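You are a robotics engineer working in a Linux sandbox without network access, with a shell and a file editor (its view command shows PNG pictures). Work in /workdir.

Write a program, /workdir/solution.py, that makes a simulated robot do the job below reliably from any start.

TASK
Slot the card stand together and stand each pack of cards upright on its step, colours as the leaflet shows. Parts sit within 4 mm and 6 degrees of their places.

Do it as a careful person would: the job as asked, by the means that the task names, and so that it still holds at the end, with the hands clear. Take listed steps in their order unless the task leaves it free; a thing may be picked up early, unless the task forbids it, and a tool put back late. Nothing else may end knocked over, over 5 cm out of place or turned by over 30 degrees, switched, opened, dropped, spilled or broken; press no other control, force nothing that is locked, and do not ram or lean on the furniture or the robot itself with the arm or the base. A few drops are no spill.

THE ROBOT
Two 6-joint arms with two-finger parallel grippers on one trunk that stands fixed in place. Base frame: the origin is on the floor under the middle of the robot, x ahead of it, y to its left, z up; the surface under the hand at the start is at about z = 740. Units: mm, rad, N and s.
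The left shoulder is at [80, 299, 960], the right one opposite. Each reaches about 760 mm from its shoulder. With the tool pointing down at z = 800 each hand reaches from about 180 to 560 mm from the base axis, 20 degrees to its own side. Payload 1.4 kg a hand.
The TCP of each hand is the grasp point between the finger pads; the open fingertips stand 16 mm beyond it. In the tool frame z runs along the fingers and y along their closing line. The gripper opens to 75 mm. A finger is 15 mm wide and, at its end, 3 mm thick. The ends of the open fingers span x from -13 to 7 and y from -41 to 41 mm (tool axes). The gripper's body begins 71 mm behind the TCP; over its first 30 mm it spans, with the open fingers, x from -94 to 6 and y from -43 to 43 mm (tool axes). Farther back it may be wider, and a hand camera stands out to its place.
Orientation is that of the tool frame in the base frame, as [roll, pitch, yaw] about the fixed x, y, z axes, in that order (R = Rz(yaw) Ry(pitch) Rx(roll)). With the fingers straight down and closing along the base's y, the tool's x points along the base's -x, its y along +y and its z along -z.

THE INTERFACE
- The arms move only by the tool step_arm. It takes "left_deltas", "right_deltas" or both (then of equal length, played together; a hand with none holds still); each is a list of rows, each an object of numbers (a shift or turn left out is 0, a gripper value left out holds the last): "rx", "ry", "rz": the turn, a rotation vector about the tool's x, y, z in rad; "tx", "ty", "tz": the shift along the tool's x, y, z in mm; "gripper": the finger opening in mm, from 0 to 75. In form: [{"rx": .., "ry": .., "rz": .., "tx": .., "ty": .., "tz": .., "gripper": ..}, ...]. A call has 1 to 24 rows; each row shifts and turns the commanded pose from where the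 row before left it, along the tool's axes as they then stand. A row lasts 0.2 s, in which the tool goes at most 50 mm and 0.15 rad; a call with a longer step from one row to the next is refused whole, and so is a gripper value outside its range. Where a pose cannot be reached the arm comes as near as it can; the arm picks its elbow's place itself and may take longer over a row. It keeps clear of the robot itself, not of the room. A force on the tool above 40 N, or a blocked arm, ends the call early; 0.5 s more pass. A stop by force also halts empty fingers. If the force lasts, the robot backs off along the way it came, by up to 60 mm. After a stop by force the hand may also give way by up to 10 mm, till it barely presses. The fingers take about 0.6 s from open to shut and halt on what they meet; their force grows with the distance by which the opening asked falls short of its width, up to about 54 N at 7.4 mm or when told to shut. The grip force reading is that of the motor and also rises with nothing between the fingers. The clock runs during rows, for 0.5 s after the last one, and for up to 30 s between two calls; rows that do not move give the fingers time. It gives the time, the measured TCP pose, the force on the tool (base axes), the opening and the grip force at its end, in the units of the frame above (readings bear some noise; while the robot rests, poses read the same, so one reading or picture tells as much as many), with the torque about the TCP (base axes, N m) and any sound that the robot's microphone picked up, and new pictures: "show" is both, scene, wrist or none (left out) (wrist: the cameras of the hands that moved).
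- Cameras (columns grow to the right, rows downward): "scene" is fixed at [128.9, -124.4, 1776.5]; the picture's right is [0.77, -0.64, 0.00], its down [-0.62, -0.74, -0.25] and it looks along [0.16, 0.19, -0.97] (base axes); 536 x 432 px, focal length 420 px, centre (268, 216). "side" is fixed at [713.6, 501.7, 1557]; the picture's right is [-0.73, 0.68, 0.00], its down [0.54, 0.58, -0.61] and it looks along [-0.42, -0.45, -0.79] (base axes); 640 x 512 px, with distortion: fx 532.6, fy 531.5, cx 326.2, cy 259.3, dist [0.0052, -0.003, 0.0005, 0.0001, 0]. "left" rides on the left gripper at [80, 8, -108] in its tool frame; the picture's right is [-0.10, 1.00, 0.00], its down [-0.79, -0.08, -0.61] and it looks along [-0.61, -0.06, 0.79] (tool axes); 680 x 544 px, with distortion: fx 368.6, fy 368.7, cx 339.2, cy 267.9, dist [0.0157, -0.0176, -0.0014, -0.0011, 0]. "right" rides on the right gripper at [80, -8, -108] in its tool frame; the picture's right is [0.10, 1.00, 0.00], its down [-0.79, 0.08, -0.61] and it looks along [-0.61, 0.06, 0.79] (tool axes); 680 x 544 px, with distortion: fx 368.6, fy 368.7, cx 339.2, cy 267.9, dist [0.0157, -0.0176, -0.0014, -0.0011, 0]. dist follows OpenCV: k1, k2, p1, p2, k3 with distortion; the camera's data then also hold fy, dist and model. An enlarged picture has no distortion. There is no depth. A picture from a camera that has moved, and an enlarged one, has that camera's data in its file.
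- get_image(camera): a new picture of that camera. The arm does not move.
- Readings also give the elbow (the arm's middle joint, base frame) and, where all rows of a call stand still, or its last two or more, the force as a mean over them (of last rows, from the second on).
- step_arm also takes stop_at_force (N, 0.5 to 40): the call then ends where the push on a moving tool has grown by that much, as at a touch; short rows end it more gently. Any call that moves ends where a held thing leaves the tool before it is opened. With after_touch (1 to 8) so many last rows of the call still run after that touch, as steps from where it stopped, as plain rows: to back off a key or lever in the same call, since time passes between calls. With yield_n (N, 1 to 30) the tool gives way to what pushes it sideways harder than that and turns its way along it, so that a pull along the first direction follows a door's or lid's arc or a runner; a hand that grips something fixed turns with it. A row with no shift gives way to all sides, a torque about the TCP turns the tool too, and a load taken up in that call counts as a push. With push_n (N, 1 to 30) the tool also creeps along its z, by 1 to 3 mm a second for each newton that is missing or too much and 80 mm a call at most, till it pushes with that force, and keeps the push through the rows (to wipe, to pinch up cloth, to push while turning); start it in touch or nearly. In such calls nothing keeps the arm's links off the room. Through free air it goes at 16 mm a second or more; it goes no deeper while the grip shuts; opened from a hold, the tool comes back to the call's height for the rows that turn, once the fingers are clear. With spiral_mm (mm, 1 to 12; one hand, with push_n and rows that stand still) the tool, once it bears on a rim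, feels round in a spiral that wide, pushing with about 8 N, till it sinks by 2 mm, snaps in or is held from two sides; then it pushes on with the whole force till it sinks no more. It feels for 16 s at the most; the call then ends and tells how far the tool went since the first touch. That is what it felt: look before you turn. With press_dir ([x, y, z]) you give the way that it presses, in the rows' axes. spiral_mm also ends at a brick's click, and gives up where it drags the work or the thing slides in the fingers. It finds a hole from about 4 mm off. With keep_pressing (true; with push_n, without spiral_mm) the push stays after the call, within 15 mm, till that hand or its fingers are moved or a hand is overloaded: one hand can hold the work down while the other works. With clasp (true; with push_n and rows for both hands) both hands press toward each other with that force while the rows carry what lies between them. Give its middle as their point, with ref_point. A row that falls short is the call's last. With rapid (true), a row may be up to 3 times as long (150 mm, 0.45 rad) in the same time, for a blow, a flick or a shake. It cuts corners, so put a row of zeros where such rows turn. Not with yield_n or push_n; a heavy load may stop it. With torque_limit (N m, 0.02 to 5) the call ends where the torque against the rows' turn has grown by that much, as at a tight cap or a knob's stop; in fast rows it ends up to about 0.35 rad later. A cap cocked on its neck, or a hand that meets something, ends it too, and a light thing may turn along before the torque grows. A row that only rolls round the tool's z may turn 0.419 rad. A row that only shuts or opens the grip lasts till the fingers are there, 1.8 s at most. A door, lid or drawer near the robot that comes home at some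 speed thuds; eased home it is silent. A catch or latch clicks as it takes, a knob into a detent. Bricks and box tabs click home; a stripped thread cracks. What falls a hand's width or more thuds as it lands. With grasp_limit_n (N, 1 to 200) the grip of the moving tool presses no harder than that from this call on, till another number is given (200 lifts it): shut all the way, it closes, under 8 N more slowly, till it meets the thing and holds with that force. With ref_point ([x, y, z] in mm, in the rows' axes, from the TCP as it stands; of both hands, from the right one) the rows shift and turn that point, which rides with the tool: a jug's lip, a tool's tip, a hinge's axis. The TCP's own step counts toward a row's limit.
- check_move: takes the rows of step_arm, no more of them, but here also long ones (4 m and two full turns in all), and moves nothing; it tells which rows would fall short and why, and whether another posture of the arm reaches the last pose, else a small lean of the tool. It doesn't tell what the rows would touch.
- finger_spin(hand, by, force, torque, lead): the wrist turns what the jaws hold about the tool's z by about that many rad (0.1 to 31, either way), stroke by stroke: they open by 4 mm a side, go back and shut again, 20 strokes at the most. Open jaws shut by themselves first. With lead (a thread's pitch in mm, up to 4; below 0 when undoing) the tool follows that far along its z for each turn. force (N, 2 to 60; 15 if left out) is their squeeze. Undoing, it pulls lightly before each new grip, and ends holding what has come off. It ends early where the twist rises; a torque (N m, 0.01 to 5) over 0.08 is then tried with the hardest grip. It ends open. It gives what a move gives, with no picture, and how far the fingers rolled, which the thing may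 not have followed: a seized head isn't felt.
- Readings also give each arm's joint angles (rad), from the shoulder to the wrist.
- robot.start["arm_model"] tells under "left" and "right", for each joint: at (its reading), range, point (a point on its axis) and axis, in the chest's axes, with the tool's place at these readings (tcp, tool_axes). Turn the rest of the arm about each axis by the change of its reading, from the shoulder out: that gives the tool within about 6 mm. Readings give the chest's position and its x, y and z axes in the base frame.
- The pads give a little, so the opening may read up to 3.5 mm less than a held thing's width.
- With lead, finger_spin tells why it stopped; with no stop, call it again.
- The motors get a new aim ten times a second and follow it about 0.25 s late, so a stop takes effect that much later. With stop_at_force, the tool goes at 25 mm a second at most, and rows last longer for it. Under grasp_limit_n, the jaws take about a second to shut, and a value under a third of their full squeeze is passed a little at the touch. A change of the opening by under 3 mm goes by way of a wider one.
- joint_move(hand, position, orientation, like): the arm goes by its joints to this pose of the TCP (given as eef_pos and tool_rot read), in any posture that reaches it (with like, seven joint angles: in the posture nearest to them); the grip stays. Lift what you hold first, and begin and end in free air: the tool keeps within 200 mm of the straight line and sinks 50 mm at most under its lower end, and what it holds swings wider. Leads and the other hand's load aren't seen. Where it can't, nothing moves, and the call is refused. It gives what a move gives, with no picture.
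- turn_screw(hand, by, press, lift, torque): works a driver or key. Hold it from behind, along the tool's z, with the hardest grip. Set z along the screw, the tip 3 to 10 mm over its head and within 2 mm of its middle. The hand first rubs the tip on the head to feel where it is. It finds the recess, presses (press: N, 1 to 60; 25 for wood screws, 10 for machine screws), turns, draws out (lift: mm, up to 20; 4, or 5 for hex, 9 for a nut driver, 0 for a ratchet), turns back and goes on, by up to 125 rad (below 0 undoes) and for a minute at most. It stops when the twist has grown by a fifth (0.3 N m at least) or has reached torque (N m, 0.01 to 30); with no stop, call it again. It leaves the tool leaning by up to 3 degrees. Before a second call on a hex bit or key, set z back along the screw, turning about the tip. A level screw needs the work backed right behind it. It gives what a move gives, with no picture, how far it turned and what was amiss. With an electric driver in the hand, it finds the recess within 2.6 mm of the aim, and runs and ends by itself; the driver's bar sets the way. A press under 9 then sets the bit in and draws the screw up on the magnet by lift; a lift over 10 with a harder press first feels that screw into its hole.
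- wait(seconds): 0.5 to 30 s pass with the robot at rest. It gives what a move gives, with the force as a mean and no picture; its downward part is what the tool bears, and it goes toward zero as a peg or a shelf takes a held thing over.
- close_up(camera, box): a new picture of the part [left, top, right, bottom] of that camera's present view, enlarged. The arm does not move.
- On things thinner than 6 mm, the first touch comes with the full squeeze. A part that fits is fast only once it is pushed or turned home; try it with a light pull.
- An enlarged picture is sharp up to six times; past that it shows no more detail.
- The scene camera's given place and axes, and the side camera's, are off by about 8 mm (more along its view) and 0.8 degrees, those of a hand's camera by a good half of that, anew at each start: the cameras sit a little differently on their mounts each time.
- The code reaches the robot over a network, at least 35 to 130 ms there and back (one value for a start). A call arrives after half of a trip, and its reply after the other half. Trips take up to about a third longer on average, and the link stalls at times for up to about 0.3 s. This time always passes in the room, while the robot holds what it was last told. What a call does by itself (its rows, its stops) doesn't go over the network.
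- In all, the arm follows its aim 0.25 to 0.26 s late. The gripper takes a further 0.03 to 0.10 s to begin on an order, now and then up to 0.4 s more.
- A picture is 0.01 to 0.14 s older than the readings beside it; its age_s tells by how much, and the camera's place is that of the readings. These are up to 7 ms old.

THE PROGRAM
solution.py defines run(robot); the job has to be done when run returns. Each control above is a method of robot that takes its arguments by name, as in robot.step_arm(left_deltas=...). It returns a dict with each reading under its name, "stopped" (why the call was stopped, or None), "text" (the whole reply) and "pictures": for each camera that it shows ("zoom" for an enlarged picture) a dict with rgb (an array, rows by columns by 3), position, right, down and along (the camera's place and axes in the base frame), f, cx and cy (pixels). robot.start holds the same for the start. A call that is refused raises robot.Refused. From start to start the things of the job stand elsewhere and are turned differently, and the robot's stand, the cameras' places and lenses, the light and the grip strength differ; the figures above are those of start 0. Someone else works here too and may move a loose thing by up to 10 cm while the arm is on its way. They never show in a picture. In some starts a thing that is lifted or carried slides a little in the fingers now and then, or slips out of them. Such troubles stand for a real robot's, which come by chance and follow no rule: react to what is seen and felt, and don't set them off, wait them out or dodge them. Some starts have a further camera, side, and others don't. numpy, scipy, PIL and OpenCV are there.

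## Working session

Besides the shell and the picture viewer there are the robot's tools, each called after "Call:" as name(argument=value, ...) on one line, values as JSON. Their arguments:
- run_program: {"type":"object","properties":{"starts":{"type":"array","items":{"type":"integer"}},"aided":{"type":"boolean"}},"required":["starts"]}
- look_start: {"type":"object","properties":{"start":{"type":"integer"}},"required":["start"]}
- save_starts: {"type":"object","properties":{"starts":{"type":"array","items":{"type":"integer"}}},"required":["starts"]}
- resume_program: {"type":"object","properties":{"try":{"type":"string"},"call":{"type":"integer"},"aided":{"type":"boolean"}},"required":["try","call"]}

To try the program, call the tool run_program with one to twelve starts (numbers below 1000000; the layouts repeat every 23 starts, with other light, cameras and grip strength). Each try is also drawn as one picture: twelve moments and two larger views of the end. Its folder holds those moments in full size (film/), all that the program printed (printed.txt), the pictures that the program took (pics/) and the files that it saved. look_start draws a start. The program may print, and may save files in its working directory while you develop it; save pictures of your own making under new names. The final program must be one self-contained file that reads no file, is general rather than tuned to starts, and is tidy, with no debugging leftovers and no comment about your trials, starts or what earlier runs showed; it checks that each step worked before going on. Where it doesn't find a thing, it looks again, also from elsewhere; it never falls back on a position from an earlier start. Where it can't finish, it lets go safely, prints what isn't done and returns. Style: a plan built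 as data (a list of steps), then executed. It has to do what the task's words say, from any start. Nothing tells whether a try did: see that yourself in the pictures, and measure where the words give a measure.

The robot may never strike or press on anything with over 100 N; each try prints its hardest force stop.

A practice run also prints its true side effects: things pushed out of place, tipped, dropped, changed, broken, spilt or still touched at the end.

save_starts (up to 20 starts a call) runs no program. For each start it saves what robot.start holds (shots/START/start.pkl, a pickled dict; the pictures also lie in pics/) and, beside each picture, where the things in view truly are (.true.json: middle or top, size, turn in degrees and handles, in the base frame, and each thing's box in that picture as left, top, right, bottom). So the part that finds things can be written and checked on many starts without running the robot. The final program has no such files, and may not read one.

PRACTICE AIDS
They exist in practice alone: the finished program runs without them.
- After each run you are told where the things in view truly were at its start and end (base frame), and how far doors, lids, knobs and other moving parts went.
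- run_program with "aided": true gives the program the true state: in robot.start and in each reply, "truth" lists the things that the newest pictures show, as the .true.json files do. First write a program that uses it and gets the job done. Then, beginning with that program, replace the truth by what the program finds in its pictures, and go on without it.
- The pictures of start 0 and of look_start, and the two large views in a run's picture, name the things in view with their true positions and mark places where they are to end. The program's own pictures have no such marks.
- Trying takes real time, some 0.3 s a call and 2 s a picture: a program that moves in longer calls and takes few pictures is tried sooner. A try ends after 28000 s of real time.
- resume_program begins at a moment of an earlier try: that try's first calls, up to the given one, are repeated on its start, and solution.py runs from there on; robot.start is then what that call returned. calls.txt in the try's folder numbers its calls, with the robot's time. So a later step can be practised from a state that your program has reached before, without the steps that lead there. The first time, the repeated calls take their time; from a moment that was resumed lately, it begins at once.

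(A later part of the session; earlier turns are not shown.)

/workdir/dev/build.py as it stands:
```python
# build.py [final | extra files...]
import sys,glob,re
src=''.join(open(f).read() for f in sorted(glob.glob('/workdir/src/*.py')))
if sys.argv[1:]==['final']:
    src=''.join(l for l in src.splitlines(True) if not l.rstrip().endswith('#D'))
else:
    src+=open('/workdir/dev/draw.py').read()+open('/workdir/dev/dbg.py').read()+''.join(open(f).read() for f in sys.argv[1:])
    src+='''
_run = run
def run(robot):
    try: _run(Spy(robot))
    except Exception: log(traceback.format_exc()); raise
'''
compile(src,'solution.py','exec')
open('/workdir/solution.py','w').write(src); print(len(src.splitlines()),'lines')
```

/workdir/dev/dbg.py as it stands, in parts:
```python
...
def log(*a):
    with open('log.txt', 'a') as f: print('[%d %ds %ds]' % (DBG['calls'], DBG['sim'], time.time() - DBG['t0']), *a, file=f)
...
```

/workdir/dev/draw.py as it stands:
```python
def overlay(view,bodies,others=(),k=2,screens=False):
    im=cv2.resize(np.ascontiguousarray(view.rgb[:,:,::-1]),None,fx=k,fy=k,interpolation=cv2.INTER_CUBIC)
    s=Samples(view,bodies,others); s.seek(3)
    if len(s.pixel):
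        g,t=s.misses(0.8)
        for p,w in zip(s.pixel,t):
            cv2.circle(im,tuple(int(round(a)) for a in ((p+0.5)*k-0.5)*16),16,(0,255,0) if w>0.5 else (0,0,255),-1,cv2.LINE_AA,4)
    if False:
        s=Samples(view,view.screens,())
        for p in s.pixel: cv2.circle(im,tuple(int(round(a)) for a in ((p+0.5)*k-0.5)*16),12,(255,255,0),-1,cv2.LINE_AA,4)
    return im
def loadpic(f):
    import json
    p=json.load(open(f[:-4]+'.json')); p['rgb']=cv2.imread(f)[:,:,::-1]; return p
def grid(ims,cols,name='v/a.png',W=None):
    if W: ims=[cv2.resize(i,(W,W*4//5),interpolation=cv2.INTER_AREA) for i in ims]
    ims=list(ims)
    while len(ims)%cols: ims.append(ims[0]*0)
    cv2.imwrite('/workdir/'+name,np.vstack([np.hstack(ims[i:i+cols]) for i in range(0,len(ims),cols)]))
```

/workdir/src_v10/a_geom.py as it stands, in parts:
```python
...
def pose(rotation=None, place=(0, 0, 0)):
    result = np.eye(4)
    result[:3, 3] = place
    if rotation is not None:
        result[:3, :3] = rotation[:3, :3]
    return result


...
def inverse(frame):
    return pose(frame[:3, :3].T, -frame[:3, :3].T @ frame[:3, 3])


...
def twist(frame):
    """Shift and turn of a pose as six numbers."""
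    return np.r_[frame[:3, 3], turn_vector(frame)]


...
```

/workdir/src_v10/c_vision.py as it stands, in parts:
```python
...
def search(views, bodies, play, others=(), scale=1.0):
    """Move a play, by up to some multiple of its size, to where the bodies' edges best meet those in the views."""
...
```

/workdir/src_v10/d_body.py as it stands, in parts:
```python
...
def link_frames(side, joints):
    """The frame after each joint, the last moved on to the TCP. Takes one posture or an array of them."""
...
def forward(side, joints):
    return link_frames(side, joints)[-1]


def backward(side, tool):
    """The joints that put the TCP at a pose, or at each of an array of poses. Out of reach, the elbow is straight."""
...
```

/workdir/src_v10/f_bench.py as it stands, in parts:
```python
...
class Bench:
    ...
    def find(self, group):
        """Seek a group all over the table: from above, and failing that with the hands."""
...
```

Call:
resume_program(try="040_start168", call=185, aided=true)

```text
start 168: the program ran to its end; ended at 402 s after 1 calls; force stops 0; side effects: stand slat a is still touched; picture: runs/041_start168/film.png
truly, at the start (base frame, mm): card stand base middle [488.0, -123.0, 749.0], turned 10.0 degrees; stepped cheek middle [443.0, 237.0, 838.0], turned -86.0 degrees; stepped cheek middle [447.0, -460.0, 838.0], turned -93.0 degrees; teal name slat middle [351.0, 113.0, 790.0], turned -86.0 degrees; plain slat middle [391.0, 115.0, 790.0], turned -86.0 degrees; plain slat middle [431.0, 118.0, 790.0], turned -86.0 degrees; plain slat middle [471.0, 121.0, 790.0], turned -86.0 degrees; plain slat middle [511.0, 124.0, 790.0], turned -86.0 degrees; plain slat middle [551.0, 126.0, 790.0], turned -86.0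 degrees; yellow notecard pack middle [453.0, -344.0, 793.0], turned -93.0 degrees; pink notecard pack middle [551.0, -349.0, 793.0], turned -93.0 degrees; green notecard pack middle [355.0, -339.0, 793.0], turned -93.0 degrees; purple notecard pack middle [404.0, -341.0, 793.0], turned -93.0 degrees; blue notecard pack middle [502.0, -346.0, 793.0], turned -93.0 degrees; card pack tray middle [451.0, -380.0, 756.0], turned -93.0 degrees; slat tray middle [449.0, 149.0, 756.0], turned -86.0 degrees
truly, at the end (base frame, mm): card stand base middle [351.0, -95.0, 749.0], turned -90.0 degrees; stepped cheek middle [352.0, -50.0, 837.0], turned -90.0 degrees; stepped cheek middle [351.0, -140.0, 837.0], turned -90.0 degrees; teal name slat middle [351.0, 113.0, 904.0], turned -86.0 degrees; plain slat middle [391.0, 116.0, 790.0], turned -86.0 degrees; plain slat middle [431.0, 118.0, 790.0], turned -86.0 degrees; plain slat middle [471.0, 121.0, 790.0], turned -86.0 degrees; plain slat middle [511.0, 124.0, 790.0], turned -86.0 degrees; plain slat middle [551.0, 126.0, 790.0], turned -86.0 degrees; yellow notecard pack middle [453.0, -344.0, 793.0], turned -93.0 degrees; pink notecard pack middle [551.0, -349.0, 793.0], turned -93.0 degrees; green notecard pack middle [355.0, -339.0, 793.0], turned -93.0 degrees; purple notecard pack middle [404.0, -341.0, 793.0], turned -93.0 degrees; blue notecard pack middle [502.0, -346.0, 793.0], turned -93.0 degrees; slat tray middle [449.0, 149.0, 756.0], turned -86.0 degrees; card pack tray middle [451.0, -380.0, 756.0], turned -93.0 degrees
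time_s: 401.6
left_eef_pos: [350.9, 109.3, 917.0]
left_tool_rot: [3.122, 0.271, 1.623]
left_contact_force: [0.7, 0.2, -1.4]
left_torque: [-0.04, -0.02, 0.02]
left_grip_width: 5.4
left_finger_force: 50.5
left_joint angles: [0.581, 0.246, 0.0, 1.782, 0.935, 1.365, -0.918]
left_elbow: [129.9, 254.6, 1216.8]
right_eef_pos: [223.0, -173.4, 955.6]
right_tool_rot: [3.051, 0.628, -2.515]
right_contact_force: [0.0, 0.4, 0.8]
right_torque: [0.0, -0.04, -0.02]
right_grip_width: 74.8
right_finger_force: 0.0
right_joint angles: [0.572, -0.702, 0.0, 2.457, 0.761, 1.449, -0.045]
right_elbow: [-67.1, -382.1, 1161.5]
left joints allow a turn about the tool's z of: [1.047, -3.142]
chest position: [0.2, 0.0, 960.0]
chest axes: [[1.0, 0.0, 0.0], [0.0, 1.0, 0.0], [0.0, 0.0, 1.0]]
q [ 0.57 -0.7   2.46  0.76 -0.12 -0.05] left [-0.58  0.25  1.78  0.94  0.21  0.92]
[[   0.57   -0.7     2.46    0.76   -0.12   -0.05  223.   -173.4   955.6 ]
 [   0.58   -0.71    2.45    0.77   -0.12   -0.04  220.99 -173.95  956.77]
 [   0.58   -0.71    2.45    0.79   -0.11   -0.03  218.97 -174.52  957.93]
 [   0.59   -0.72    2.45    0.8    -0.1    -0.03  216.96 -175.14  959.09]
 [   0.6    -0.73    2.44    0.81   -0.1    -0.02  214.94 -175.78  960.23]
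 [   0.61   -0.74    2.44    0.82   -0.09   -0.02  212.93 -176.46  961.37]
 [   0.61   -0.74    2.44    0.83   -0.09   -0.01  210.91 -177.17  962.5 ]
 [   0.62   -0.75    2.43    0.85   -0.08   -0.01  208.9  -177.92  963.63]
 [   0.63   -0.76    2.43    0.86   -0.07   -0.    206.89 -178.7   964.74]
 [   0.63   -0.76    2.43    0.87   -0.07    0.    204.89 -179.51  965.84]
 [   0.64   -0.77    2.42    0.88   -0.06    0.01  202.88 -180.36  966.94]
 [   0.65   -0.78    2.42    0.89   -0.06    0.01  200.88 -181.24  968.02]
 [   0.65   -0.78    2.42    0.9    -0.05    0.02  198.89 -182.15  969.1 ]
 [   0.66   -0.79    2.41    0.92   -0.04    0.02  196.9  -183.1   970.16]
 [   0.67   -0.8     2.41    0.93   -0.04    0.03  194.92 -184.08  971.22]
 [   0.68   -0.81    2.41    0.94   -0.03    0.03  192.94 -185.09  972.27]
 [   0.68   -0.81    2.4     0.95   -0.02    0.04  190.97 -186.14  973.3 ]
 [   0.69   -0.82    2.4     0.96   -0.02    0.04  189.   -187.22  974.33]
 [   0.7    -0.83    2.4     0.98   -0.01    0.05  187.05 -188.33  975.34]
 [   0.7    -0.83    2.39    0.99   -0.01    0.05  185.1  -189.48  976.34]
 [   0.71   -0.84    2.39    1.      0.      0.06  183.16 -190.66  977.34]]
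every row is in reach
```

```bash
cd /workdir && cat > dev/z1.py <<'E'

def run(robot):
    def joints(r, n):
        return backward(1 if n == 'left' else -1, pose(Rotation.from_euler("xyz", r[n + "_tool_rot"]).as_matrix(), r[n + "_eef_pos"]))
    s = robot.start
    q = joints(s, 'right')
    def rows(qs):
        fr = forward(-1, np.array(qs))
        return [dict(zip(("tx", "ty", "tz", "rx", "ry", "rz"), map(float, twist(inverse(a) @ b)))) for a, b in zip(fr, fr[1:])]
    import re
    for pan in (-0.3, 0.2, 0.5, 0.65, 0.8, 1.0, 1.2):
        for el, wr in ((2.4, 1.0), (2.1, 1.1), (2.6, 0.6), (2.4, 0.5)):
            lean = np.linspace(-0.45, -1.2, 16)
            way = list(np.linspace(q, [pan, -0.4, el, wr, 0, 0], 7)) + [[pan, l, el, wr, 0, 0] for l in lean]
            t = robot.check_move(right_deltas=rows(way))['text']
            m = re.search(r'rows? (\d+)', t)
            k = int(m.group(1)) if m else None
            print(pan, el, wr, k and np.round(way[k], 2), k and forward(-1, way[k])[:3, 3].round(), t[:170])
E
python3 dev/build.py dev/z1.py
```

```text
1851 lines
```

Call:
resume_program(try="040_start168", call=185, aided=true)

```text
start 168: the program ran to its end; ended at 404 s after 28 calls; force stops 0; side effects: stand slat a is still touched; picture: runs/042_start168/film.png
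truly, at the start (base frame, mm): card stand base middle [488.0, -123.0, 749.0], turned 10.0 degrees; stepped cheek middle [443.0, 237.0, 838.0], turned -86.0 degrees; stepped cheek middle [447.0, -460.0, 838.0], turned -93.0 degrees; teal name slat middle [351.0, 113.0, 790.0], turned -86.0 degrees; plain slat middle [391.0, 115.0, 790.0], turned -86.0 degrees; plain slat middle [431.0, 118.0, 790.0], turned -86.0 degrees; plain slat middle [471.0, 121.0, 790.0], turned -86.0 degrees; plain slat middle [511.0, 124.0, 790.0], turned -86.0 degrees; plain slat middle [551.0, 126.0, 790.0], turned -86.0 degrees; yellow notecard pack middle [453.0, -344.0, 793.0], turned -93.0 degrees; pink notecard pack middle [551.0, -349.0, 793.0], turned -93.0 degrees; green notecard pack middle [355.0, -339.0, 793.0], turned -93.0 degrees; purple notecard pack middle [404.0, -341.0, 793.0], turned -93.0 degrees; blue notecard pack middle [502.0, -346.0, 793.0], turned -93.0 degrees; card pack tray middle [451.0, -380.0, 756.0], turned -93.0 degrees; slat tray middle [449.0, 149.0, 756.0], turned -86.0 degrees
truly, at the end (base frame, mm): card stand base middle [351.0, -95.0, 749.0], turned -90.0 degrees; stepped cheek middle [352.0, -50.0, 837.0], turned -90.0 degrees; stepped cheek middle [351.0, -140.0, 837.0], turned -90.0 degrees; teal name slat middle [351.0, 113.0, 904.0], turned -86.0 degrees; plain slat middle [391.0, 116.0, 790.0], turned -86.0 degrees; plain slat middle [431.0, 118.0, 790.0], turned -86.0 degrees; plain slat middle [471.0, 121.0, 790.0], turned -86.0 degrees; plain slat middle [511.0, 124.0, 790.0], turned -86.0 degrees; plain slat middle [551.0, 126.0, 790.0], turned -86.0 degrees; yellow notecard pack middle [453.0, -344.0, 793.0], turned -93.0 degrees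; pink notecard pack middle [551.0, -349.0, 793.0], turned -93.0 degrees; green notecard pack middle [355.0, -339.0, 793.0], turned -93.0 degrees; purple notecard pack middle [404.0, -341.0, 793.0], turned -93.0 degrees; blue notecard pack middle [502.0, -346.0, 793.0], turned -93.0 degrees; slat tray middle [449.0, 149.0, 756.0], turned -86.0 degrees; card pack tray middle [451.0, -380.0, 756.0], turned -93.0 degrees
 right hand would fall short: row 1, 2, 3, 4, 5, 6 (row 1: the arm would meet the robot's body; short by 13.0 mm and 0.052 rad; no clear posture reaches the last pose from
0.5 2.4 0.5 None None every row is in reach
0.65 2.4 1.0 [ 0.58 -0.65  2.45  0.8  -0.1  -0.04] [ 217. -178.  946.] right hand would fall short: row 1, 2, 3, 4, 5, 6, 7, 8, 9, 10, 11, 12, 13, 14, 15, 16, 17, 18, 19, 20, 21, 22 (row 1: the arm would meet the robot's body; short by 7.0 m
0.65 2.1 1.1 None None every row is in reach
0.65 2.6 0.6 [ 0.58 -0.65  2.48  0.74 -0.1  -0.04] [ 223. -174.  940.] right hand would fall short: row 1, 2, 3, 4, 5, 6 (row 1: the arm would meet the robot's body; short by 12.0 mm and 0.035 rad; no clear posture reaches the last pose from
0.65 2.4 0.5 None None every row is in reach
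0.8 2.4 1.0 [ 0.61 -0.65  2.45  0.8  -0.1  -0.04] [ 214. -174.  946.] right hand would fall short: row 1, 2, 3, 4, 5, 6, 7, 8, 9, 10, 11, 12, 13, 14, 15, 16, 17, 18, 19, 20, 21, 22 (row 1: the arm would meet the robot's body; short by 8.0 m
0.8 2.1 1.1 None None every row is in reach
0.8 2.6 0.6 [ 0.61 -0.65  2.48  0.74 -0.1  -0.04] [ 220. -170.  940.] right hand would fall short: row 1, 2, 3, 4, 5, 6 (row 1: the arm would meet the robot's body; short by 13.0 mm and 0.035 rad; no clear posture reaches the last pose from
0.8 2.4 0.5 None None every row is in reach
1.0 2.4 1.0 [ 0.64 -0.65  2.45  0.8  -0.1  -0.04] [ 210. -169.  946.] right hand would fall short: row 1, 2, 3, 4, 5, 6, 7, 8, 9, 10, 11, 12, 13, 14, 15, 16, 17, 18, 19, 20, 21, 22 (row 1: the arm would meet the robot's body; short by 11.0 
1.0 2.1 1.1 None None every row is in reach
1.0 2.6 0.6 [ 0.64 -0.65  2.48  0.74 -0.1  -0.04] [ 216. -164.  940.] right hand would fall short: row 1, 2, 3, 4, 5, 6 (row 1: the arm would meet the robot's body; short by 16.0 mm and 0.052 rad; no clear posture reaches the last pose from
1.0 2.4 0.5 None None every row is in reach
1.2 2.4 1.0 [ 0.68 -0.65  2.45  0.8  -0.1  -0.04] [ 205. -164.  946.] right hand would fall short: row 1, 2, 3, 4, 5, 6, 7, 8, 9, 10, 11, 12, 13, 14, 15, 16, 17, 18, 19, 20, 21, 22 (row 1: the arm would meet the robot's body; short by 16.0 
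1.2 2.1 1.1 None None every row is in reach
1.2 2.6 0.6 [ 0.68 -0.65  2.48  0.74 -0.1  -0.04] [ 211. -159.  940.] right hand would fall short: row 1, 2, 3, 4, 5, 6 (row 1: the arm would meet the robot's body; short by 21.0 mm and 0.087 rad; no clear posture reaches the last pose from
1.2 2.4 0.5 None None every row is in reach
```

```bash
cd /workdir && head -12 runs/042_start168/printed.txt | cut -c1-250; cat > dev/z1.py <<'E'

def run(robot):
    def joints(r, n):
        return backward(1 if n == 'left' else -1, pose(Rotation.from_euler("xyz", r[n + "_tool_rot"]).as_matrix(), r[n + "_eef_pos"]))
    s = robot.start
    q = joints(s, 'right')
    def rows(qs):
        fr = forward(-1, np.array(qs))
        return [dict(zip(("tx", "ty", "tz", "rx", "ry", "rz"), map(float, twist(inverse(a) @ b)))) for a, b in zip(fr, fr[1:])]
    import re
    out = []
    for lean in (-0.7, -0.2):
      for yaw, roll in ((0, 0), (0, 0.8), (0, 1.6), (0.5, 0), (0.5, 0.8), (0.5, -0.8), (1.0, 0)):
        for wr in (-0.2, 0.2, 0.5, 0.8, 1.1, 1.4):
            top = min(3.0, 2.95 - 0.55 * wr + 0.25)
            way = list(np.linspace(q, [-0.1, lean, top - 0.57, wr, yaw, roll], 5)) + [[-0.1, lean, e, wr, yaw, roll] for e in top - 0.03 * np.arange(19)[::-1]]
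            try: t = robot.check_move(right_deltas=rows(way))['text']
            except robot.Refused as e: log('refused', e); continue
            m = re.search(r'short: row ([\d, ]+)', t)
            ks = [int(x) for x in m.group(1).replace(',', ' ').split() if int(x) > 3] if m else []
            k = ks[0] if ks else None
            if k:
                fr = link_frames(-1, way[k]); rel = inverse(fr[1]) @ fr[-1]
                log(lean, yaw, roll, wr, 'k', k, np.round(way[k], 2), 'rel', rel[:3, 3].round(), round(np.linalg.norm(rel[:3, 3])), t[t.find('('):][:70])
            else: log(lean, yaw, roll, wr, 'free to', round(top, 2))
E
python3 dev/build.py dev/z1.py
```

```text
-0.3 2.4 1.0 [ 0.43 -0.65  2.45  0.8  -0.1  -0.04] [ 234. -204.  946.] right hand would fall short: row 1, 2, 3, 4, 5, 6, 7, 8, 9, 10, 11, 12, 13, 14, 15, 16, 17, 18, 19, 20, 21, 22 (row 1: the arm would meet the robot's body; short by 27.0 
-0.3 2.1 1.1 None None every row is in reach
-0.3 2.6 0.6 [ 0.43 -0.65  2.48  0.74 -0.1  -0.04] [ 241. -201.  940.] right hand would fall short: row 1, 2, 3, 4, 5, 6, 7, 8, 9, 10, 11, 12, 13, 14, 15, 16, 17, 18, 19, 20, 21, 22 (row 1: the arm would meet the robot's body; short by 32.0 
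-0.3 2.4 0.5 None None every row is in reach
0.2 2.4 1.0 [ 0.51 -0.65  2.45  0.8  -0.1  -0.04] [ 226. -190.  946.] right hand would fall short: row 1, 2, 3, 4, 5, 6, 7, 8, 9, 10, 11, 12, 13, 14, 15, 16, 17, 18, 19, 20, 21, 22 (row 1: the arm would meet the robot's body; short by 12.0 
0.2 2.1 1.1 None None every row is in reach
0.2 2.6 0.6 [ 0.51 -0.65  2.48  0.74 -0.1  -0.04] [ 232. -186.  940.] right hand would fall short: row 1, 2, 3, 4, 5, 6 (row 1: the arm would meet the robot's body; short by 18.0 mm and 0.07 rad; no clear posture reaches the last pose from 
0.2 2.4 0.5 None None every row is in reach
0.5 2.4 1.0 [ 0.56 -0.65  2.45  0.8  -0.1  -0.04] [ 220. -182.  946.] right hand would fall short: row 1, 2, 3, 4, 5, 6, 7, 8, 9, 10, 11, 12, 13, 14, 15, 16, 17, 18, 19, 20, 21, 22 (row 1: the arm would meet the robot's body; short by 7.0 m
0.5 2.1 1.1 None None every row is in reach
0.5 2.6 0.6 [ 0.56 -0.65  2.48  0.74 -0.1  -0.04] [ 226. -178.  940.] right hand would fall short: row 1, 2, 3, 4, 5, 6 (row 1: the arm would meet the robot's body; short by 13.0 mm and 0.052 rad; no clear posture reaches the last pose from
0.5 2.4 0.5 None None every row is in reach
1858 lines
```

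Call:
resume_program(try="040_start168", call=185, aided=true)

```text
start 168: the program ran to its end; ended at 407 s after 84 calls; force stops 0; side effects: stand slat a is still touched; picture: runs/043_start168/film.png
truly, at the start (base frame, mm): card stand base middle [488.0, -123.0, 749.0], turned 10.0 degrees; stepped cheek middle [443.0, 237.0, 838.0], turned -86.0 degrees; stepped cheek middle [447.0, -460.0, 838.0], turned -93.0 degrees; teal name slat middle [351.0, 113.0, 790.0], turned -86.0 degrees; plain slat middle [391.0, 115.0, 790.0], turned -86.0 degrees; plain slat middle [431.0, 118.0, 790.0], turned -86.0 degrees; plain slat middle [471.0, 121.0, 790.0], turned -86.0 degrees; plain slat middle [511.0, 124.0, 790.0], turned -86.0 degrees; plain slat middle [551.0, 126.0, 790.0], turned -86.0 degrees; yellow notecard pack middle [453.0, -344.0, 793.0], turned -93.0 degrees; pink notecard pack middle [551.0, -349.0, 793.0], turned -93.0 degrees; green notecard pack middle [355.0, -339.0, 793.0], turned -93.0 degrees; purple notecard pack middle [404.0, -341.0, 793.0], turned -93.0 degrees; blue notecard pack middle [502.0, -346.0, 793.0], turned -93.0 degrees; card pack tray middle [451.0, -380.0, 756.0], turned -93.0 degrees; slat tray middle [449.0, 149.0, 756.0], turned -86.0 degrees
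truly, at the end (base frame, mm): card stand base middle [351.0, -95.0, 749.0], turned -90.0 degrees; stepped cheek middle [352.0, -50.0, 837.0], turned -90.0 degrees; stepped cheek middle [351.0, -140.0, 837.0], turned -90.0 degrees; teal name slat middle [351.0, 113.0, 904.0], turned -86.0 degrees; plain slat middle [391.0, 116.0, 790.0], turned -86.0 degrees; plain slat middle [431.0, 118.0, 790.0], turned -86.0 degrees; plain slat middle [471.0, 121.0, 790.0], turned -86.0 degrees; plain slat middle [511.0, 124.0, 790.0], turned -86.0 degrees; plain slat middle [551.0, 126.0, 790.0], turned -86.0 degrees; yellow notecard pack middle [453.0, -344.0, 793.0], turned -93.0 degrees; pink notecard pack middle [551.0, -349.0, 793.0], turned -93.0 degrees; green notecard pack middle [355.0, -339.0, 793.0], turned -93.0 degrees; purple notecard pack middle [404.0, -341.0, 793.0], turned -93.0 degrees; blue notecard pack middle [502.0, -346.0, 793.0], turned -93.0 degrees; slat tray middle [449.0, 149.0, 756.0], turned -86.0 degrees; card pack tray middle [451.0, -380.0, 756.0], turned -93.0 degrees
```

```bash
cd /workdir && cut -d']' -f2- runs/043_start168/log.txt | cut -c1-170
```

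```text
 -0.7 0 0 -0.2 k 23 [-0.1 -0.7  3.  -0.2  0.   0. ] rel [ 133.   -0. -211.] 250 (row 23: the arm would meet the robot's body; short by 4.0 mm and 0.0 
 -0.7 0 0 0.2 k 22 [-0.1  -0.7   2.97  0.2   0.    0.  ] rel [  50.    0. -206.] 212 (row 22: the arm would meet the robot's body; short by 12.0 mm and 0.0
 -0.7 0 0 0.5 k 13 [-0.1  -0.7   2.63  0.5   0.    0.  ] rel [ 133.   -0. -160.] 208 (row 13: the arm would meet the robot's body; short by 6.0 mm and 0.01
 -0.7 0 0 0.8 k 13 [-0.1  -0.7   2.46  0.8   0.    0.  ] rel [ 129.    0. -122.] 177 (row 13: the arm would meet the robot's body; short by 8.0 mm and 0.01
 -0.7 0 0 1.1 k 16 [-0.1  -0.7   2.39  1.1   0.    0.  ] rel [ 89.  -0. -84.] 123 (row 16: the arm would meet the robot's body; short by 12.0 mm and 0.0
 -0.7 0 0 1.4 k 19 [-0.1  -0.7   2.31  1.4   0.    0.  ] rel [ 55.  -0. -36.] 66 (row 19: the arm would meet the robot's body; short by 5.0 mm and 0.01
 -0.7 0 0.8 -0.2 free to 3.0
 -0.7 0 0.8 0.2 free to 3.0
 -0.7 0 0.8 0.5 k 22 [-0.1 -0.7  2.9  0.5  0.   0.8] rel [  28.   32. -184.] 189 (row 22: the arm would meet the robot's body; short by 4.0 mm and 0.01
 -0.7 0 0.8 0.8 k 23 [-0.1  -0.7   2.76  0.8   0.    0.8 ] rel [  21.   32. -148.] 153 (row 23: the arm would meet the robot's body; short by 8.0 mm and 0.01
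 -0.7 0 0.8 1.1 k 21 [-0.1  -0.7   2.54  1.1   0.    0.8 ] rel [  48.   32. -100.] 116 (row 21: the arm would meet the robot's body; short by 10.0 mm and 0.0
 -0.7 0 0.8 1.4 k 19 [-0.1  -0.7   2.31  1.4   0.    0.8 ] rel [ 66.  32. -43.] 85 (row 19: the arm would meet the robot's body; short by 8.0 mm and 0.01
 -0.7 0 1.6 -0.2 free to 3.0
 -0.7 0 1.6 0.2 free to 3.0
 -0.7 0 1.6 0.5 free to 2.93
 -0.7 0 1.6 0.8 free to 2.76
 -0.7 0 1.6 1.1 k 23 [-0.1 -0.7  2.6  1.1  0.   1.6] rel [  53.   44. -119.] 138 (row 23: the arm would meet the robot's body; short by 7.0 mm and 0.01
 -0.7 0 1.6 1.4 k 22 [-0.1 -0.7  2.4  1.4  0.   1.6] rel [ 64.  44. -67.] 102 (row 22: the arm would meet the robot's body; short by 10.0 mm and 0.0
 -0.7 0.5 0 -0.2 free to 3.0
 -0.7 0.5 0 0.2 k 21 [-0.1  -0.7   2.94  0.2   0.5   0.  ] rel [  64.  -80. -184.] 211 (row 21: the arm would meet the robot's body; short by 9.0 mm and 0.01
 -0.7 0.5 0 0.5 k 14 [-0.1  -0.7   2.66  0.5   0.5   0.  ] rel [ 121.  -80. -144.] 204 (row 14: the arm would meet the robot's body; short by 10.0 mm and 0.0
 -0.7 0.5 0 0.8 k 14 [-0.1  -0.7   2.49  0.8   0.5   0.  ] rel [ 120.  -80. -105.] 179 (row 14: the arm would meet the robot's body; short by 11.0 mm and 0.0
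 -0.7 0.5 0 1.1 k 17 [-0.1  -0.7   2.42  1.1   0.5   0.  ] rel [ 86. -80. -68.] 136 (row 17: the arm would meet the robot's body; short by 8.0 mm and 0.03
 -0.7 0.5 0 1.4 k 22 [-0.1 -0.7  2.4  1.4  0.5  0. ] rel [ 40. -80. -23.] 92 (row 22: the arm would meet the robot's body; short by 6.0 mm and 0.01
 -0.7 0.5 0.8 -0.2 free to 3.0
 -0.7 0.5 0.8 0.2 k 22 [-0.1  -0.7   2.97  0.2   0.5   0.8 ] rel [  64.  -52. -201.] 217 (row 22: the arm would meet the robot's body; short by 5.0 mm and 0.01
 -0.7 0.5 0.8 0.5 k 22 [-0.1 -0.7  2.9  0.5  0.5  0.8] rel [  29.  -52. -179.] 189 (row 22: the arm would meet the robot's body; short by 3.0 mm and 0.0 
 -0.7 0.5 0.8 0.8 k 23 [-0.1  -0.7   2.76  0.8   0.5   0.8 ] rel [  23.  -52. -143.] 154 (row 23: the arm would meet the robot's body; short by 11.0 mm and 0.0
 -0.7 0.5 0.8 1.1 k 21 [-0.1  -0.7   2.54  1.1   0.5   0.8 ] rel [ 51. -52. -96.] 120 (row 21: the arm would meet the robot's body; short by 8.0 mm and 0.01
 -0.7 0.5 0.8 1.4 free to 2.43
 -0.7 0.5 -0.8 -0.2 free to 3.0
 -0.7 0.5 -0.8 0.2 free to 3.0
 -0.7 0.5 -0.8 0.5 k 23 [-0.1  -0.7   2.92  0.5   0.5  -0.8 ] rel [  25. -107. -150.] 186 (row 23: the arm would meet the robot's body; short by 15.0 mm and 0.0
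 -0.7 0.5 -0.8 0.8 free to 2.76
 -0.7 0.5 -0.8 1.1 free to 2.6
 -0.7 0.5 -0.8 1.4 free to 2.43
 -0.7 1.0 0 -0.2 free to 3.0
 -0.7 1.0 0 0.2 k 21 [-0.1  -0.7   2.94  0.2   1.    0.  ] rel [  64. -140. -128.] 200 (row 21: the arm would meet the robot's body; short by 13.0 mm and 0.0
 -0.7 1.0 0 0.5 k 15 [-0.1  -0.7   2.69  0.5   1.    0.  ] rel [ 111. -140.  -91.] 200 (row 15: the arm would meet the robot's body; short by 14.0 mm and 0.0
 -0.7 1.0 0 0.8 k 15 [-0.1  -0.7   2.52  0.8   1.    0.  ] rel [ 119. -140.  -54.] 191 (row 15: the arm would meet the robot's body; short by 4.0 mm and 0.01
 -0.7 1.0 0 1.1 k 22 [-0.1  -0.7   2.57  1.1   1.    0.  ] rel [  64. -140.  -29.] 156 (row 22: the arm would meet the robot's body; short by 5.0 mm and 0.01
 -0.7 1.0 0 1.4 free to 2.43
 -0.2 0 0 -0.2 k 18 [-0.1  -0.2   2.85 -0.2   0.    0.  ] rel [ 203.    0. -186.] 275 (row 18: the arm would meet the robot's body; short by 6.0 mm and 0.01
 -0.2 0 0 0.2 k 18 [-0.1  -0.2   2.85  0.2   0.    0.  ] rel [ 106.    0. -197.] 223 (row 18: the arm would meet the robot's body; short by 17.0 mm and 0.0
 -0.2 0 0 0.5 k 13 [-0.1  -0.2   2.63  0.5   0.    0.  ] rel [ 133.   -0. -160.] 208 (row 13: the arm would meet the robot's body; short by 6.0 mm and 0.01
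 -0.2 0 0 0.8 k 13 [-0.1  -0.2   2.46  0.8   0.    0.  ] rel [ 129.   -0. -122.] 177 (row 13: the arm would meet the robot's body; short by 8.0 mm and 0.01
 -0.2 0 0 1.1 k 16 [-0.1  -0.2   2.39  1.1   0.    0.  ] rel [ 89.   0. -84.] 123 (row 16: the arm would meet the robot's body; short by 11.0 mm and 0.0
 -0.2 0 0 1.4 k 19 [-0.1  -0.2   2.31  1.4   0.    0.  ] rel [ 55.   0. -36.] 66 (row 19: the arm would meet the robot's body; short by 4.0 mm and 0.01
 -0.2 0 0.8 -0.2 k 21 [-0.1  -0.2   2.94 -0.2   0.    0.8 ] rel [ 174.   32. -197.] 265 (row 21: the arm would meet the robot's body; short by 7.0 mm and 0.01
 -0.2 0 0.8 0.2 k 19 [-0.1  -0.2   2.88  0.2   0.    0.8 ] rel [ 106.   32. -199.] 227 (row 19: the arm would meet the robot's body; short by 7.0 mm and 0.01
 -0.2 0 0.8 0.5 k 17 [-0.1  -0.2   2.74  0.5   0.    0.8 ] rel [  95.   32. -175.] 201 (row 17: the arm would meet the robot's body; short by 10.0 mm and 0.0
 -0.2 0 0.8 0.8 k 18 [-0.1  -0.2   2.61  0.8   0.    0.8 ] rel [  83.   32. -140.] 166 (row 18: the arm would meet the robot's body; short by 11.0 mm and 0.0
 -0.2 0 0.8 1.1 k 21 [-0.1  -0.2   2.54  1.1   0.    0.8 ] rel [  48.   32. -100.] 116 (row 21: the arm would meet the robot's body; short by 10.0 mm and 0.0
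 -0.2 0 0.8 1.4 k 19 [-0.1  -0.2   2.31  1.4   0.    0.8 ] rel [ 66.  32. -43.] 85 (row 19: the arm would meet the robot's body; short by 8.0 mm and 0.01
 -0.2 0 1.6 -0.2 free to 3.0
 -0.2 0 1.6 0.2 k 20 [-0.1  -0.2   2.91  0.2   0.    1.6 ] rel [ 124.   44. -201.] 240 (row 20: the arm would meet the robot's body; short by 4.0 mm and 0.01
 -0.2 0 1.6 0.5 k 18 [-0.1  -0.2   2.78  0.5   0.    1.6 ] rel [ 113.   44. -182.] 218 (row 18: the arm would meet the robot's body; short by 12.0 mm and 0.0
 -0.2 0 1.6 0.8 k 20 [-0.1  -0.2   2.67  0.8   0.    1.6 ] rel [  88.   44. -155.] 184 (row 20: the arm would meet the robot's body; short by 13.0 mm and 0.0
 -0.2 0 1.6 1.1 k 21 [-0.1  -0.2   2.54  1.1   0.    1.6 ] rel [  76.   44. -115.] 145 (row 21: the arm would meet the robot's body; short by 10.0 mm and 0.0
 -0.2 0 1.6 1.4 k 22 [-0.1 -0.2  2.4  1.4  0.   1.6] rel [ 64.  44. -67.] 102 (row 22: the arm would meet the robot's body; short by 9.0 mm and 0.03
 -0.2 0.5 0 -0.2 k 18 [-0.1  -0.2   2.85 -0.2   0.5   0.  ] rel [ 193.  -80. -168.] 268 (row 18: the arm would meet the robot's body; short by 13.0 mm and 0.0
 -0.2 0.5 0 0.2 k 17 [-0.1  -0.2   2.82  0.2   0.5   0.  ] rel [ 117.  -80. -173.] 224 (row 17: the arm would meet the robot's body; short by 7.0 mm and 0.01
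 -0.2 0.5 0 0.5 k 14 [-0.1  -0.2   2.66  0.5   0.5   0.  ] rel [ 121.  -80. -144.] 204 (row 14: the arm would meet the robot's body; short by 12.0 mm and 0.0
 -0.2 0.5 0 0.8 k 14 [-0.1  -0.2   2.49  0.8   0.5   0.  ] rel [ 120.  -80. -105.] 179 (row 14: the arm would meet the robot's body; short by 11.0 mm and 0.0
 -0.2 0.5 0 1.1 k 17 [-0.1  -0.2   2.42  1.1   0.5   0.  ] rel [ 86. -80. -68.] 136 (row 17: the arm would meet the robot's body; short by 7.0 mm and 0.01
 -0.2 0.5 0 1.4 k 22 [-0.1 -0.2  2.4  1.4  0.5  0. ] rel [ 40. -80. -23.] 92 (row 22: the arm would meet the robot's body; short by 8.0 mm and 0.03
 -0.2 0.5 0.8 -0.2 k 23 [-0.1 -0.2  3.  -0.2  0.5  0.8] rel [ 144.  -52. -202.] 253 (row 23: the arm would meet the robot's body; short by 14.0 mm and 0.0
 -0.2 0.5 0.8 0.2 k 16 [-0.1  -0.2   2.79  0.2   0.5   0.8 ] rel [ 146.  -52. -182.] 239 (row 16: the arm would meet the robot's body; short by 3.0 mm and 0.0 
 -0.2 0.5 0.8 0.5 k 17 [-0.1  -0.2   2.74  0.5   0.5   0.8 ] rel [  95.  -52. -169.] 201 (row 17: the arm would meet the robot's body; short by 11.0 mm and 0.0
 -0.2 0.5 0.8 0.8 k 18 [-0.1  -0.2   2.61  0.8   0.5   0.8 ] rel [  84.  -52. -135.] 168 (row 18: the arm would meet the robot's body; short by 15.0 mm and 0.0
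 -0.2 0.5 0.8 1.1 k 21 [-0.1  -0.2   2.54  1.1   0.5   0.8 ] rel [ 51. -52. -96.] 120 (row 21: the arm would meet the robot's body; short by 7.0 mm and 0.01
 -0.2 0.5 0.8 1.4 free to 2.43
 -0.2 0.5 -0.8 -0.2 free to 3.0
 -0.2 0.5 -0.8 0.2 k 19 [-0.1  -0.2   2.88  0.2   0.5  -0.8 ] rel [ 103. -107. -163.] 221 (row 19: the arm would meet the robot's body; short by 10.0 mm and 0.0
 -0.2 0.5 -0.8 0.5 k 17 [-0.1  -0.2   2.74  0.5   0.5  -0.8 ] rel [  98. -107. -139.] 202 (row 17: the arm would meet the robot's body; short by 10.0 mm and 0.0
 -0.2 0.5 -0.8 0.8 k 17 [-0.1  -0.2   2.58  0.8   0.5  -0.8 ] rel [ 103. -107. -103.] 181 (row 17: the arm would meet the robot's body; short by 4.0 mm and 0.01
 -0.2 0.5 -0.8 1.1 free to 2.6
 -0.2 0.5 -0.8 1.4 free to 2.43
 -0.2 1.0 0 -0.2 k 19 [-0.1  -0.2   2.88 -0.2   1.    0.  ] rel [ 155. -140. -123.] 243 (row 19: the arm would meet the robot's body; short by 4.0 mm and 0.01
 -0.2 1.0 0 0.2 k 18 [-0.1  -0.2   2.85  0.2   1.    0.  ] rel [  99. -140. -121.] 210 (row 18: the arm would meet the robot's body; short by 15.0 mm and 0.0
 -0.2 1.0 0 0.5 k 15 [-0.1  -0.2   2.69  0.5   1.    0.  ] rel [ 111. -140.  -91.] 200 (row 15: the arm would meet the robot's body; short by 14.0 mm and 0.0
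 -0.2 1.0 0 0.8 k 16 [-0.1  -0.2   2.55  0.8   1.    0.  ] rel [ 109. -140.  -57.] 187 (row 16: the arm would meet the robot's body; short by 13.0 mm and 0.0
 -0.2 1.0 0 1.1 k 22 [-0.1  -0.2   2.57  1.1   1.    0.  ] rel [  64. -140.  -29.] 156 (row 22: the arm would meet the robot's body; short by 5.0 mm and 0.01
 -0.2 1.0 0 1.4 free to 2.43
```

```bash
cd /workdir && cat dev/fake.py; grep -h "travel\|gripped" runs/03[5-9]*/log.txt | python3 -c "
import sys,re,numpy as np
np.set_printoptions(precision=2,suppress=True)
Q=np.array([[float(x) for x in re.findall(r'\[([^\]]*)\]',l)[-1].split()] for l in sys.stdin])
m=np.interp(Q[:,3],(0.2,0.5,0.8,1.4),(2.8,2.6,2.44,2.28))-Q[:,2]
print(len(Q)); print(np.c_[m,Q][np.argsort(m)[:30]])"
```

```text
# kinematic dry run of planning on all layouts, no vision
exec(open('dev/lib.py').read())
SIX=np.array([1,1,1,DEG,DEG,DEG]); OUT=[]
def log(*a): OUT.append(' '.join(map(str,a)))
class Fake:
    def __init__(s,n):
        s.start=start(n); s.st=dict(s.start); s.T={h:forward(sd,backward(sd,tool(s.start,h))) for h,sd in(('left',1),('right',-1))}; s.rows=0
    def step_arm(s,**kw):
        for h in s.T:
            for r in kw.get(h+'_deltas',[]):
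                s.T[h]=s.T[h]@untwist(np.array([r[k] for k in("tx", "ty", "tz", "rx", "ry", "rz")])); s.rows+=1
                if 'gripper' in r: s.st[h+'_grip_width']=r['gripper'] or s.thick
            s.st[h+'_eef_pos']=s.T[h][:3,3]; s.st[h+'_tool_rot']=Rotation.from_matrix(s.T[h][:3,:3]).as_euler('xyz')
        return dict(s.st,stopped=None,text='')
WEIGHTS[BASE]=0.5
Bench.locate=lambda *a,**k:None
def watch(bench,arm,part,seat,*a,**k):
    seat=bench.base.pose@seat
    if arm.held and (inverse(seat)@part.pose)[2,3]<0: arm.glide(seat@inverse(arm.hold))
    feet=np.array(HANDLING[part.shape].feet); return carry(inverse(seat)@part.pose,feet)-feet
import traceback
Arm.look=lambda s,*a:Body('v',None)
def match(*a,**k): return [1]*5
Camera.look=lambda *a:None
def read_leaflet(b,packs):
    for _ in leaflet_views(b,carry(b.groups['leaflet'][0].pose,LEAFLET_STRIPES.reshape(-1,3))): pass
    return [packs[i] for i in (2,4,0,1,3)]
import os
SH=shift(*eval(os.environ.get('SH','0,0'))); FAR=shift(float(os.environ.get('FAR',0)))
def _guess(s,j):
    F=forward(s.side,j); return twist(inverse(F)@SH@forward(s.side,j+OFF[s.side>0])),np.ones(6)*.01
Calibration.guess=_guess
for n in map(int,sys.argv[1:]) if sys.argv[1:] else range(23):
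    OFF=np.array([eval(os.environ.get('OFF','0,0,0,0,0,0'))]*2) if 'RND' not in os.environ else np.random.default_rng(n+100*int(os.environ['RND'])).normal(size=(2,6))*Calibration.JOINT_OFFSETS*1.2; OFF={False:OFF[0],True:OFF[1]}
    R=Fake(n); B=Bench(R); [put(B.groups[k],SH@FAR@poses(g)) for k,g in true_groups(n).items()]; OUT.clear(); t0=time.time()
    for a in B.arms: a.drift=inverse(SH); B.park(a)
    for _ in B.lookouts(): pass
    B.park(); B.found=list(B.groups.values())
    B.colour_of=lambda p:np.eye(5)[B.groups['pack tray'].index(p)-2] if p.shape is PACK else [B.groups['slat tray'].index(p)]
    try:
        for st in make_plan()[1:]:
            log('STEP',st.words); R.thick=36 if not st.arguments else min(st.arguments[0].high-st.arguments[0].low)
            st.action(B,*st.arguments)
        for a in B.arms: B.park(a)
    except Trouble as e: print('  FAIL',st.words,e,[l.split(' in ')[-1] for l in traceback.format_exc().splitlines() if ', in ' in l][1:])
    g=[eval(l.split('grasp ')[1].split(' slack')[0]) for l in OUT if l.startswith('  grasp')]
    print(n,'%ds'%(time.time()-t0),'rows',R.rows,'basemoves',sum('base grip' in l for l in OUT),' '.join('%d/%d'%(a[0][0],a[2]) for a in g),'min slack/reach/free',[min(float(l.split()[k]) for l in OUT if l.startswith('  grasp')) for k in(-7,-5,-1)],'cost',max(float(l.split()[-3]) for l in OUT if l.startswith('  grasp')),'maxchecks',max(int(l.split('checks ')[1].split()[0]) for l in OUT if 'checks' in l),flush=True)
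    for l in OUT:
        if 'leans' in l and min(map(float,l.split('elbows')[1].strip(' []').split()))<0.6: print('     ',l)
        if 'rooms' in l: print('     ',l)
    open('v/fake.txt','w').write('\n'.join(OUT))
975
[[-0.    0.71 -0.84  2.39  1.    0.    0.06]
 [-0.    0.71 -0.84  2.39  1.    0.    0.06]
 [ 0.06  0.5  -0.62  2.41  0.75 -0.21 -0.03]
 [ 0.1   0.61 -0.68  2.33  0.85 -0.06 -0.01]
 [ 0.1   0.66 -0.65  2.32  0.86 -0.03  0.05]
 [ 0.1   0.69 -0.65  2.32  0.86 -0.01  0.08]
 [ 0.11  0.6  -0.73  2.27  1.03 -0.07 -0.03]
 [ 0.11 -0.5  -0.76  2.27  1.02  0.13  0.07]
 [ 0.11 -0.73 -0.81  2.29  0.94 -0.01 -0.15]
 [ 0.12 -0.91 -0.58  2.36  0.72 -0.12 -0.17]
 [ 0.12 -0.7  -0.58  2.37  0.7   0.1  -0.06]
 [ 0.14 -0.83 -0.51  2.33  0.75 -0.1  -0.21]
 [ 0.14  0.01 -0.03  2.36  0.68 -0.19  2.  ]
 [ 0.15  0.03 -0.03  2.32  0.75 -0.11  2.01]
 [ 0.16  1.08 -0.61  2.3   0.77  0.21  0.47]
 [ 0.16  1.05 -0.62  2.3   0.77  0.18  0.43]
 [ 0.16 -0.85 -0.48  2.31  0.75 -0.12 -0.25]
 [ 0.16  0.08  0.21  2.36  0.65  0.23  1.64]
 [ 0.16  0.09  0.22  2.35  0.66  0.23  1.64]
 [ 0.18  1.17 -0.54  2.35  0.63  0.21  0.72]
 [ 0.18  1.21 -0.55  2.32  0.68  0.24  0.67]
 [ 0.19  0.03  0.18  2.48  0.4  -0.12  2.02]
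 [ 0.19  0.8  -0.55  2.26  0.78  0.1   0.16]
 [ 0.19  0.09  0.03  2.2   0.98  0.23  1.63]
 [ 0.19  0.09  0.04  2.2   0.98  0.23  1.63]
 [ 0.2  -0.63 -0.7   2.2   0.96  0.09 -0.01]
 [ 0.2   0.6  -0.46  2.36  0.58 -0.11 -0.04]
 [ 0.21 -0.65 -0.73  2.16  1.06  0.07 -0.05]
 [ 0.21  0.01  0.19  2.5   0.33 -0.21  2.  ]
 [ 0.21 -0.6  -0.68  2.14  1.12  0.03 -0.04]]
```

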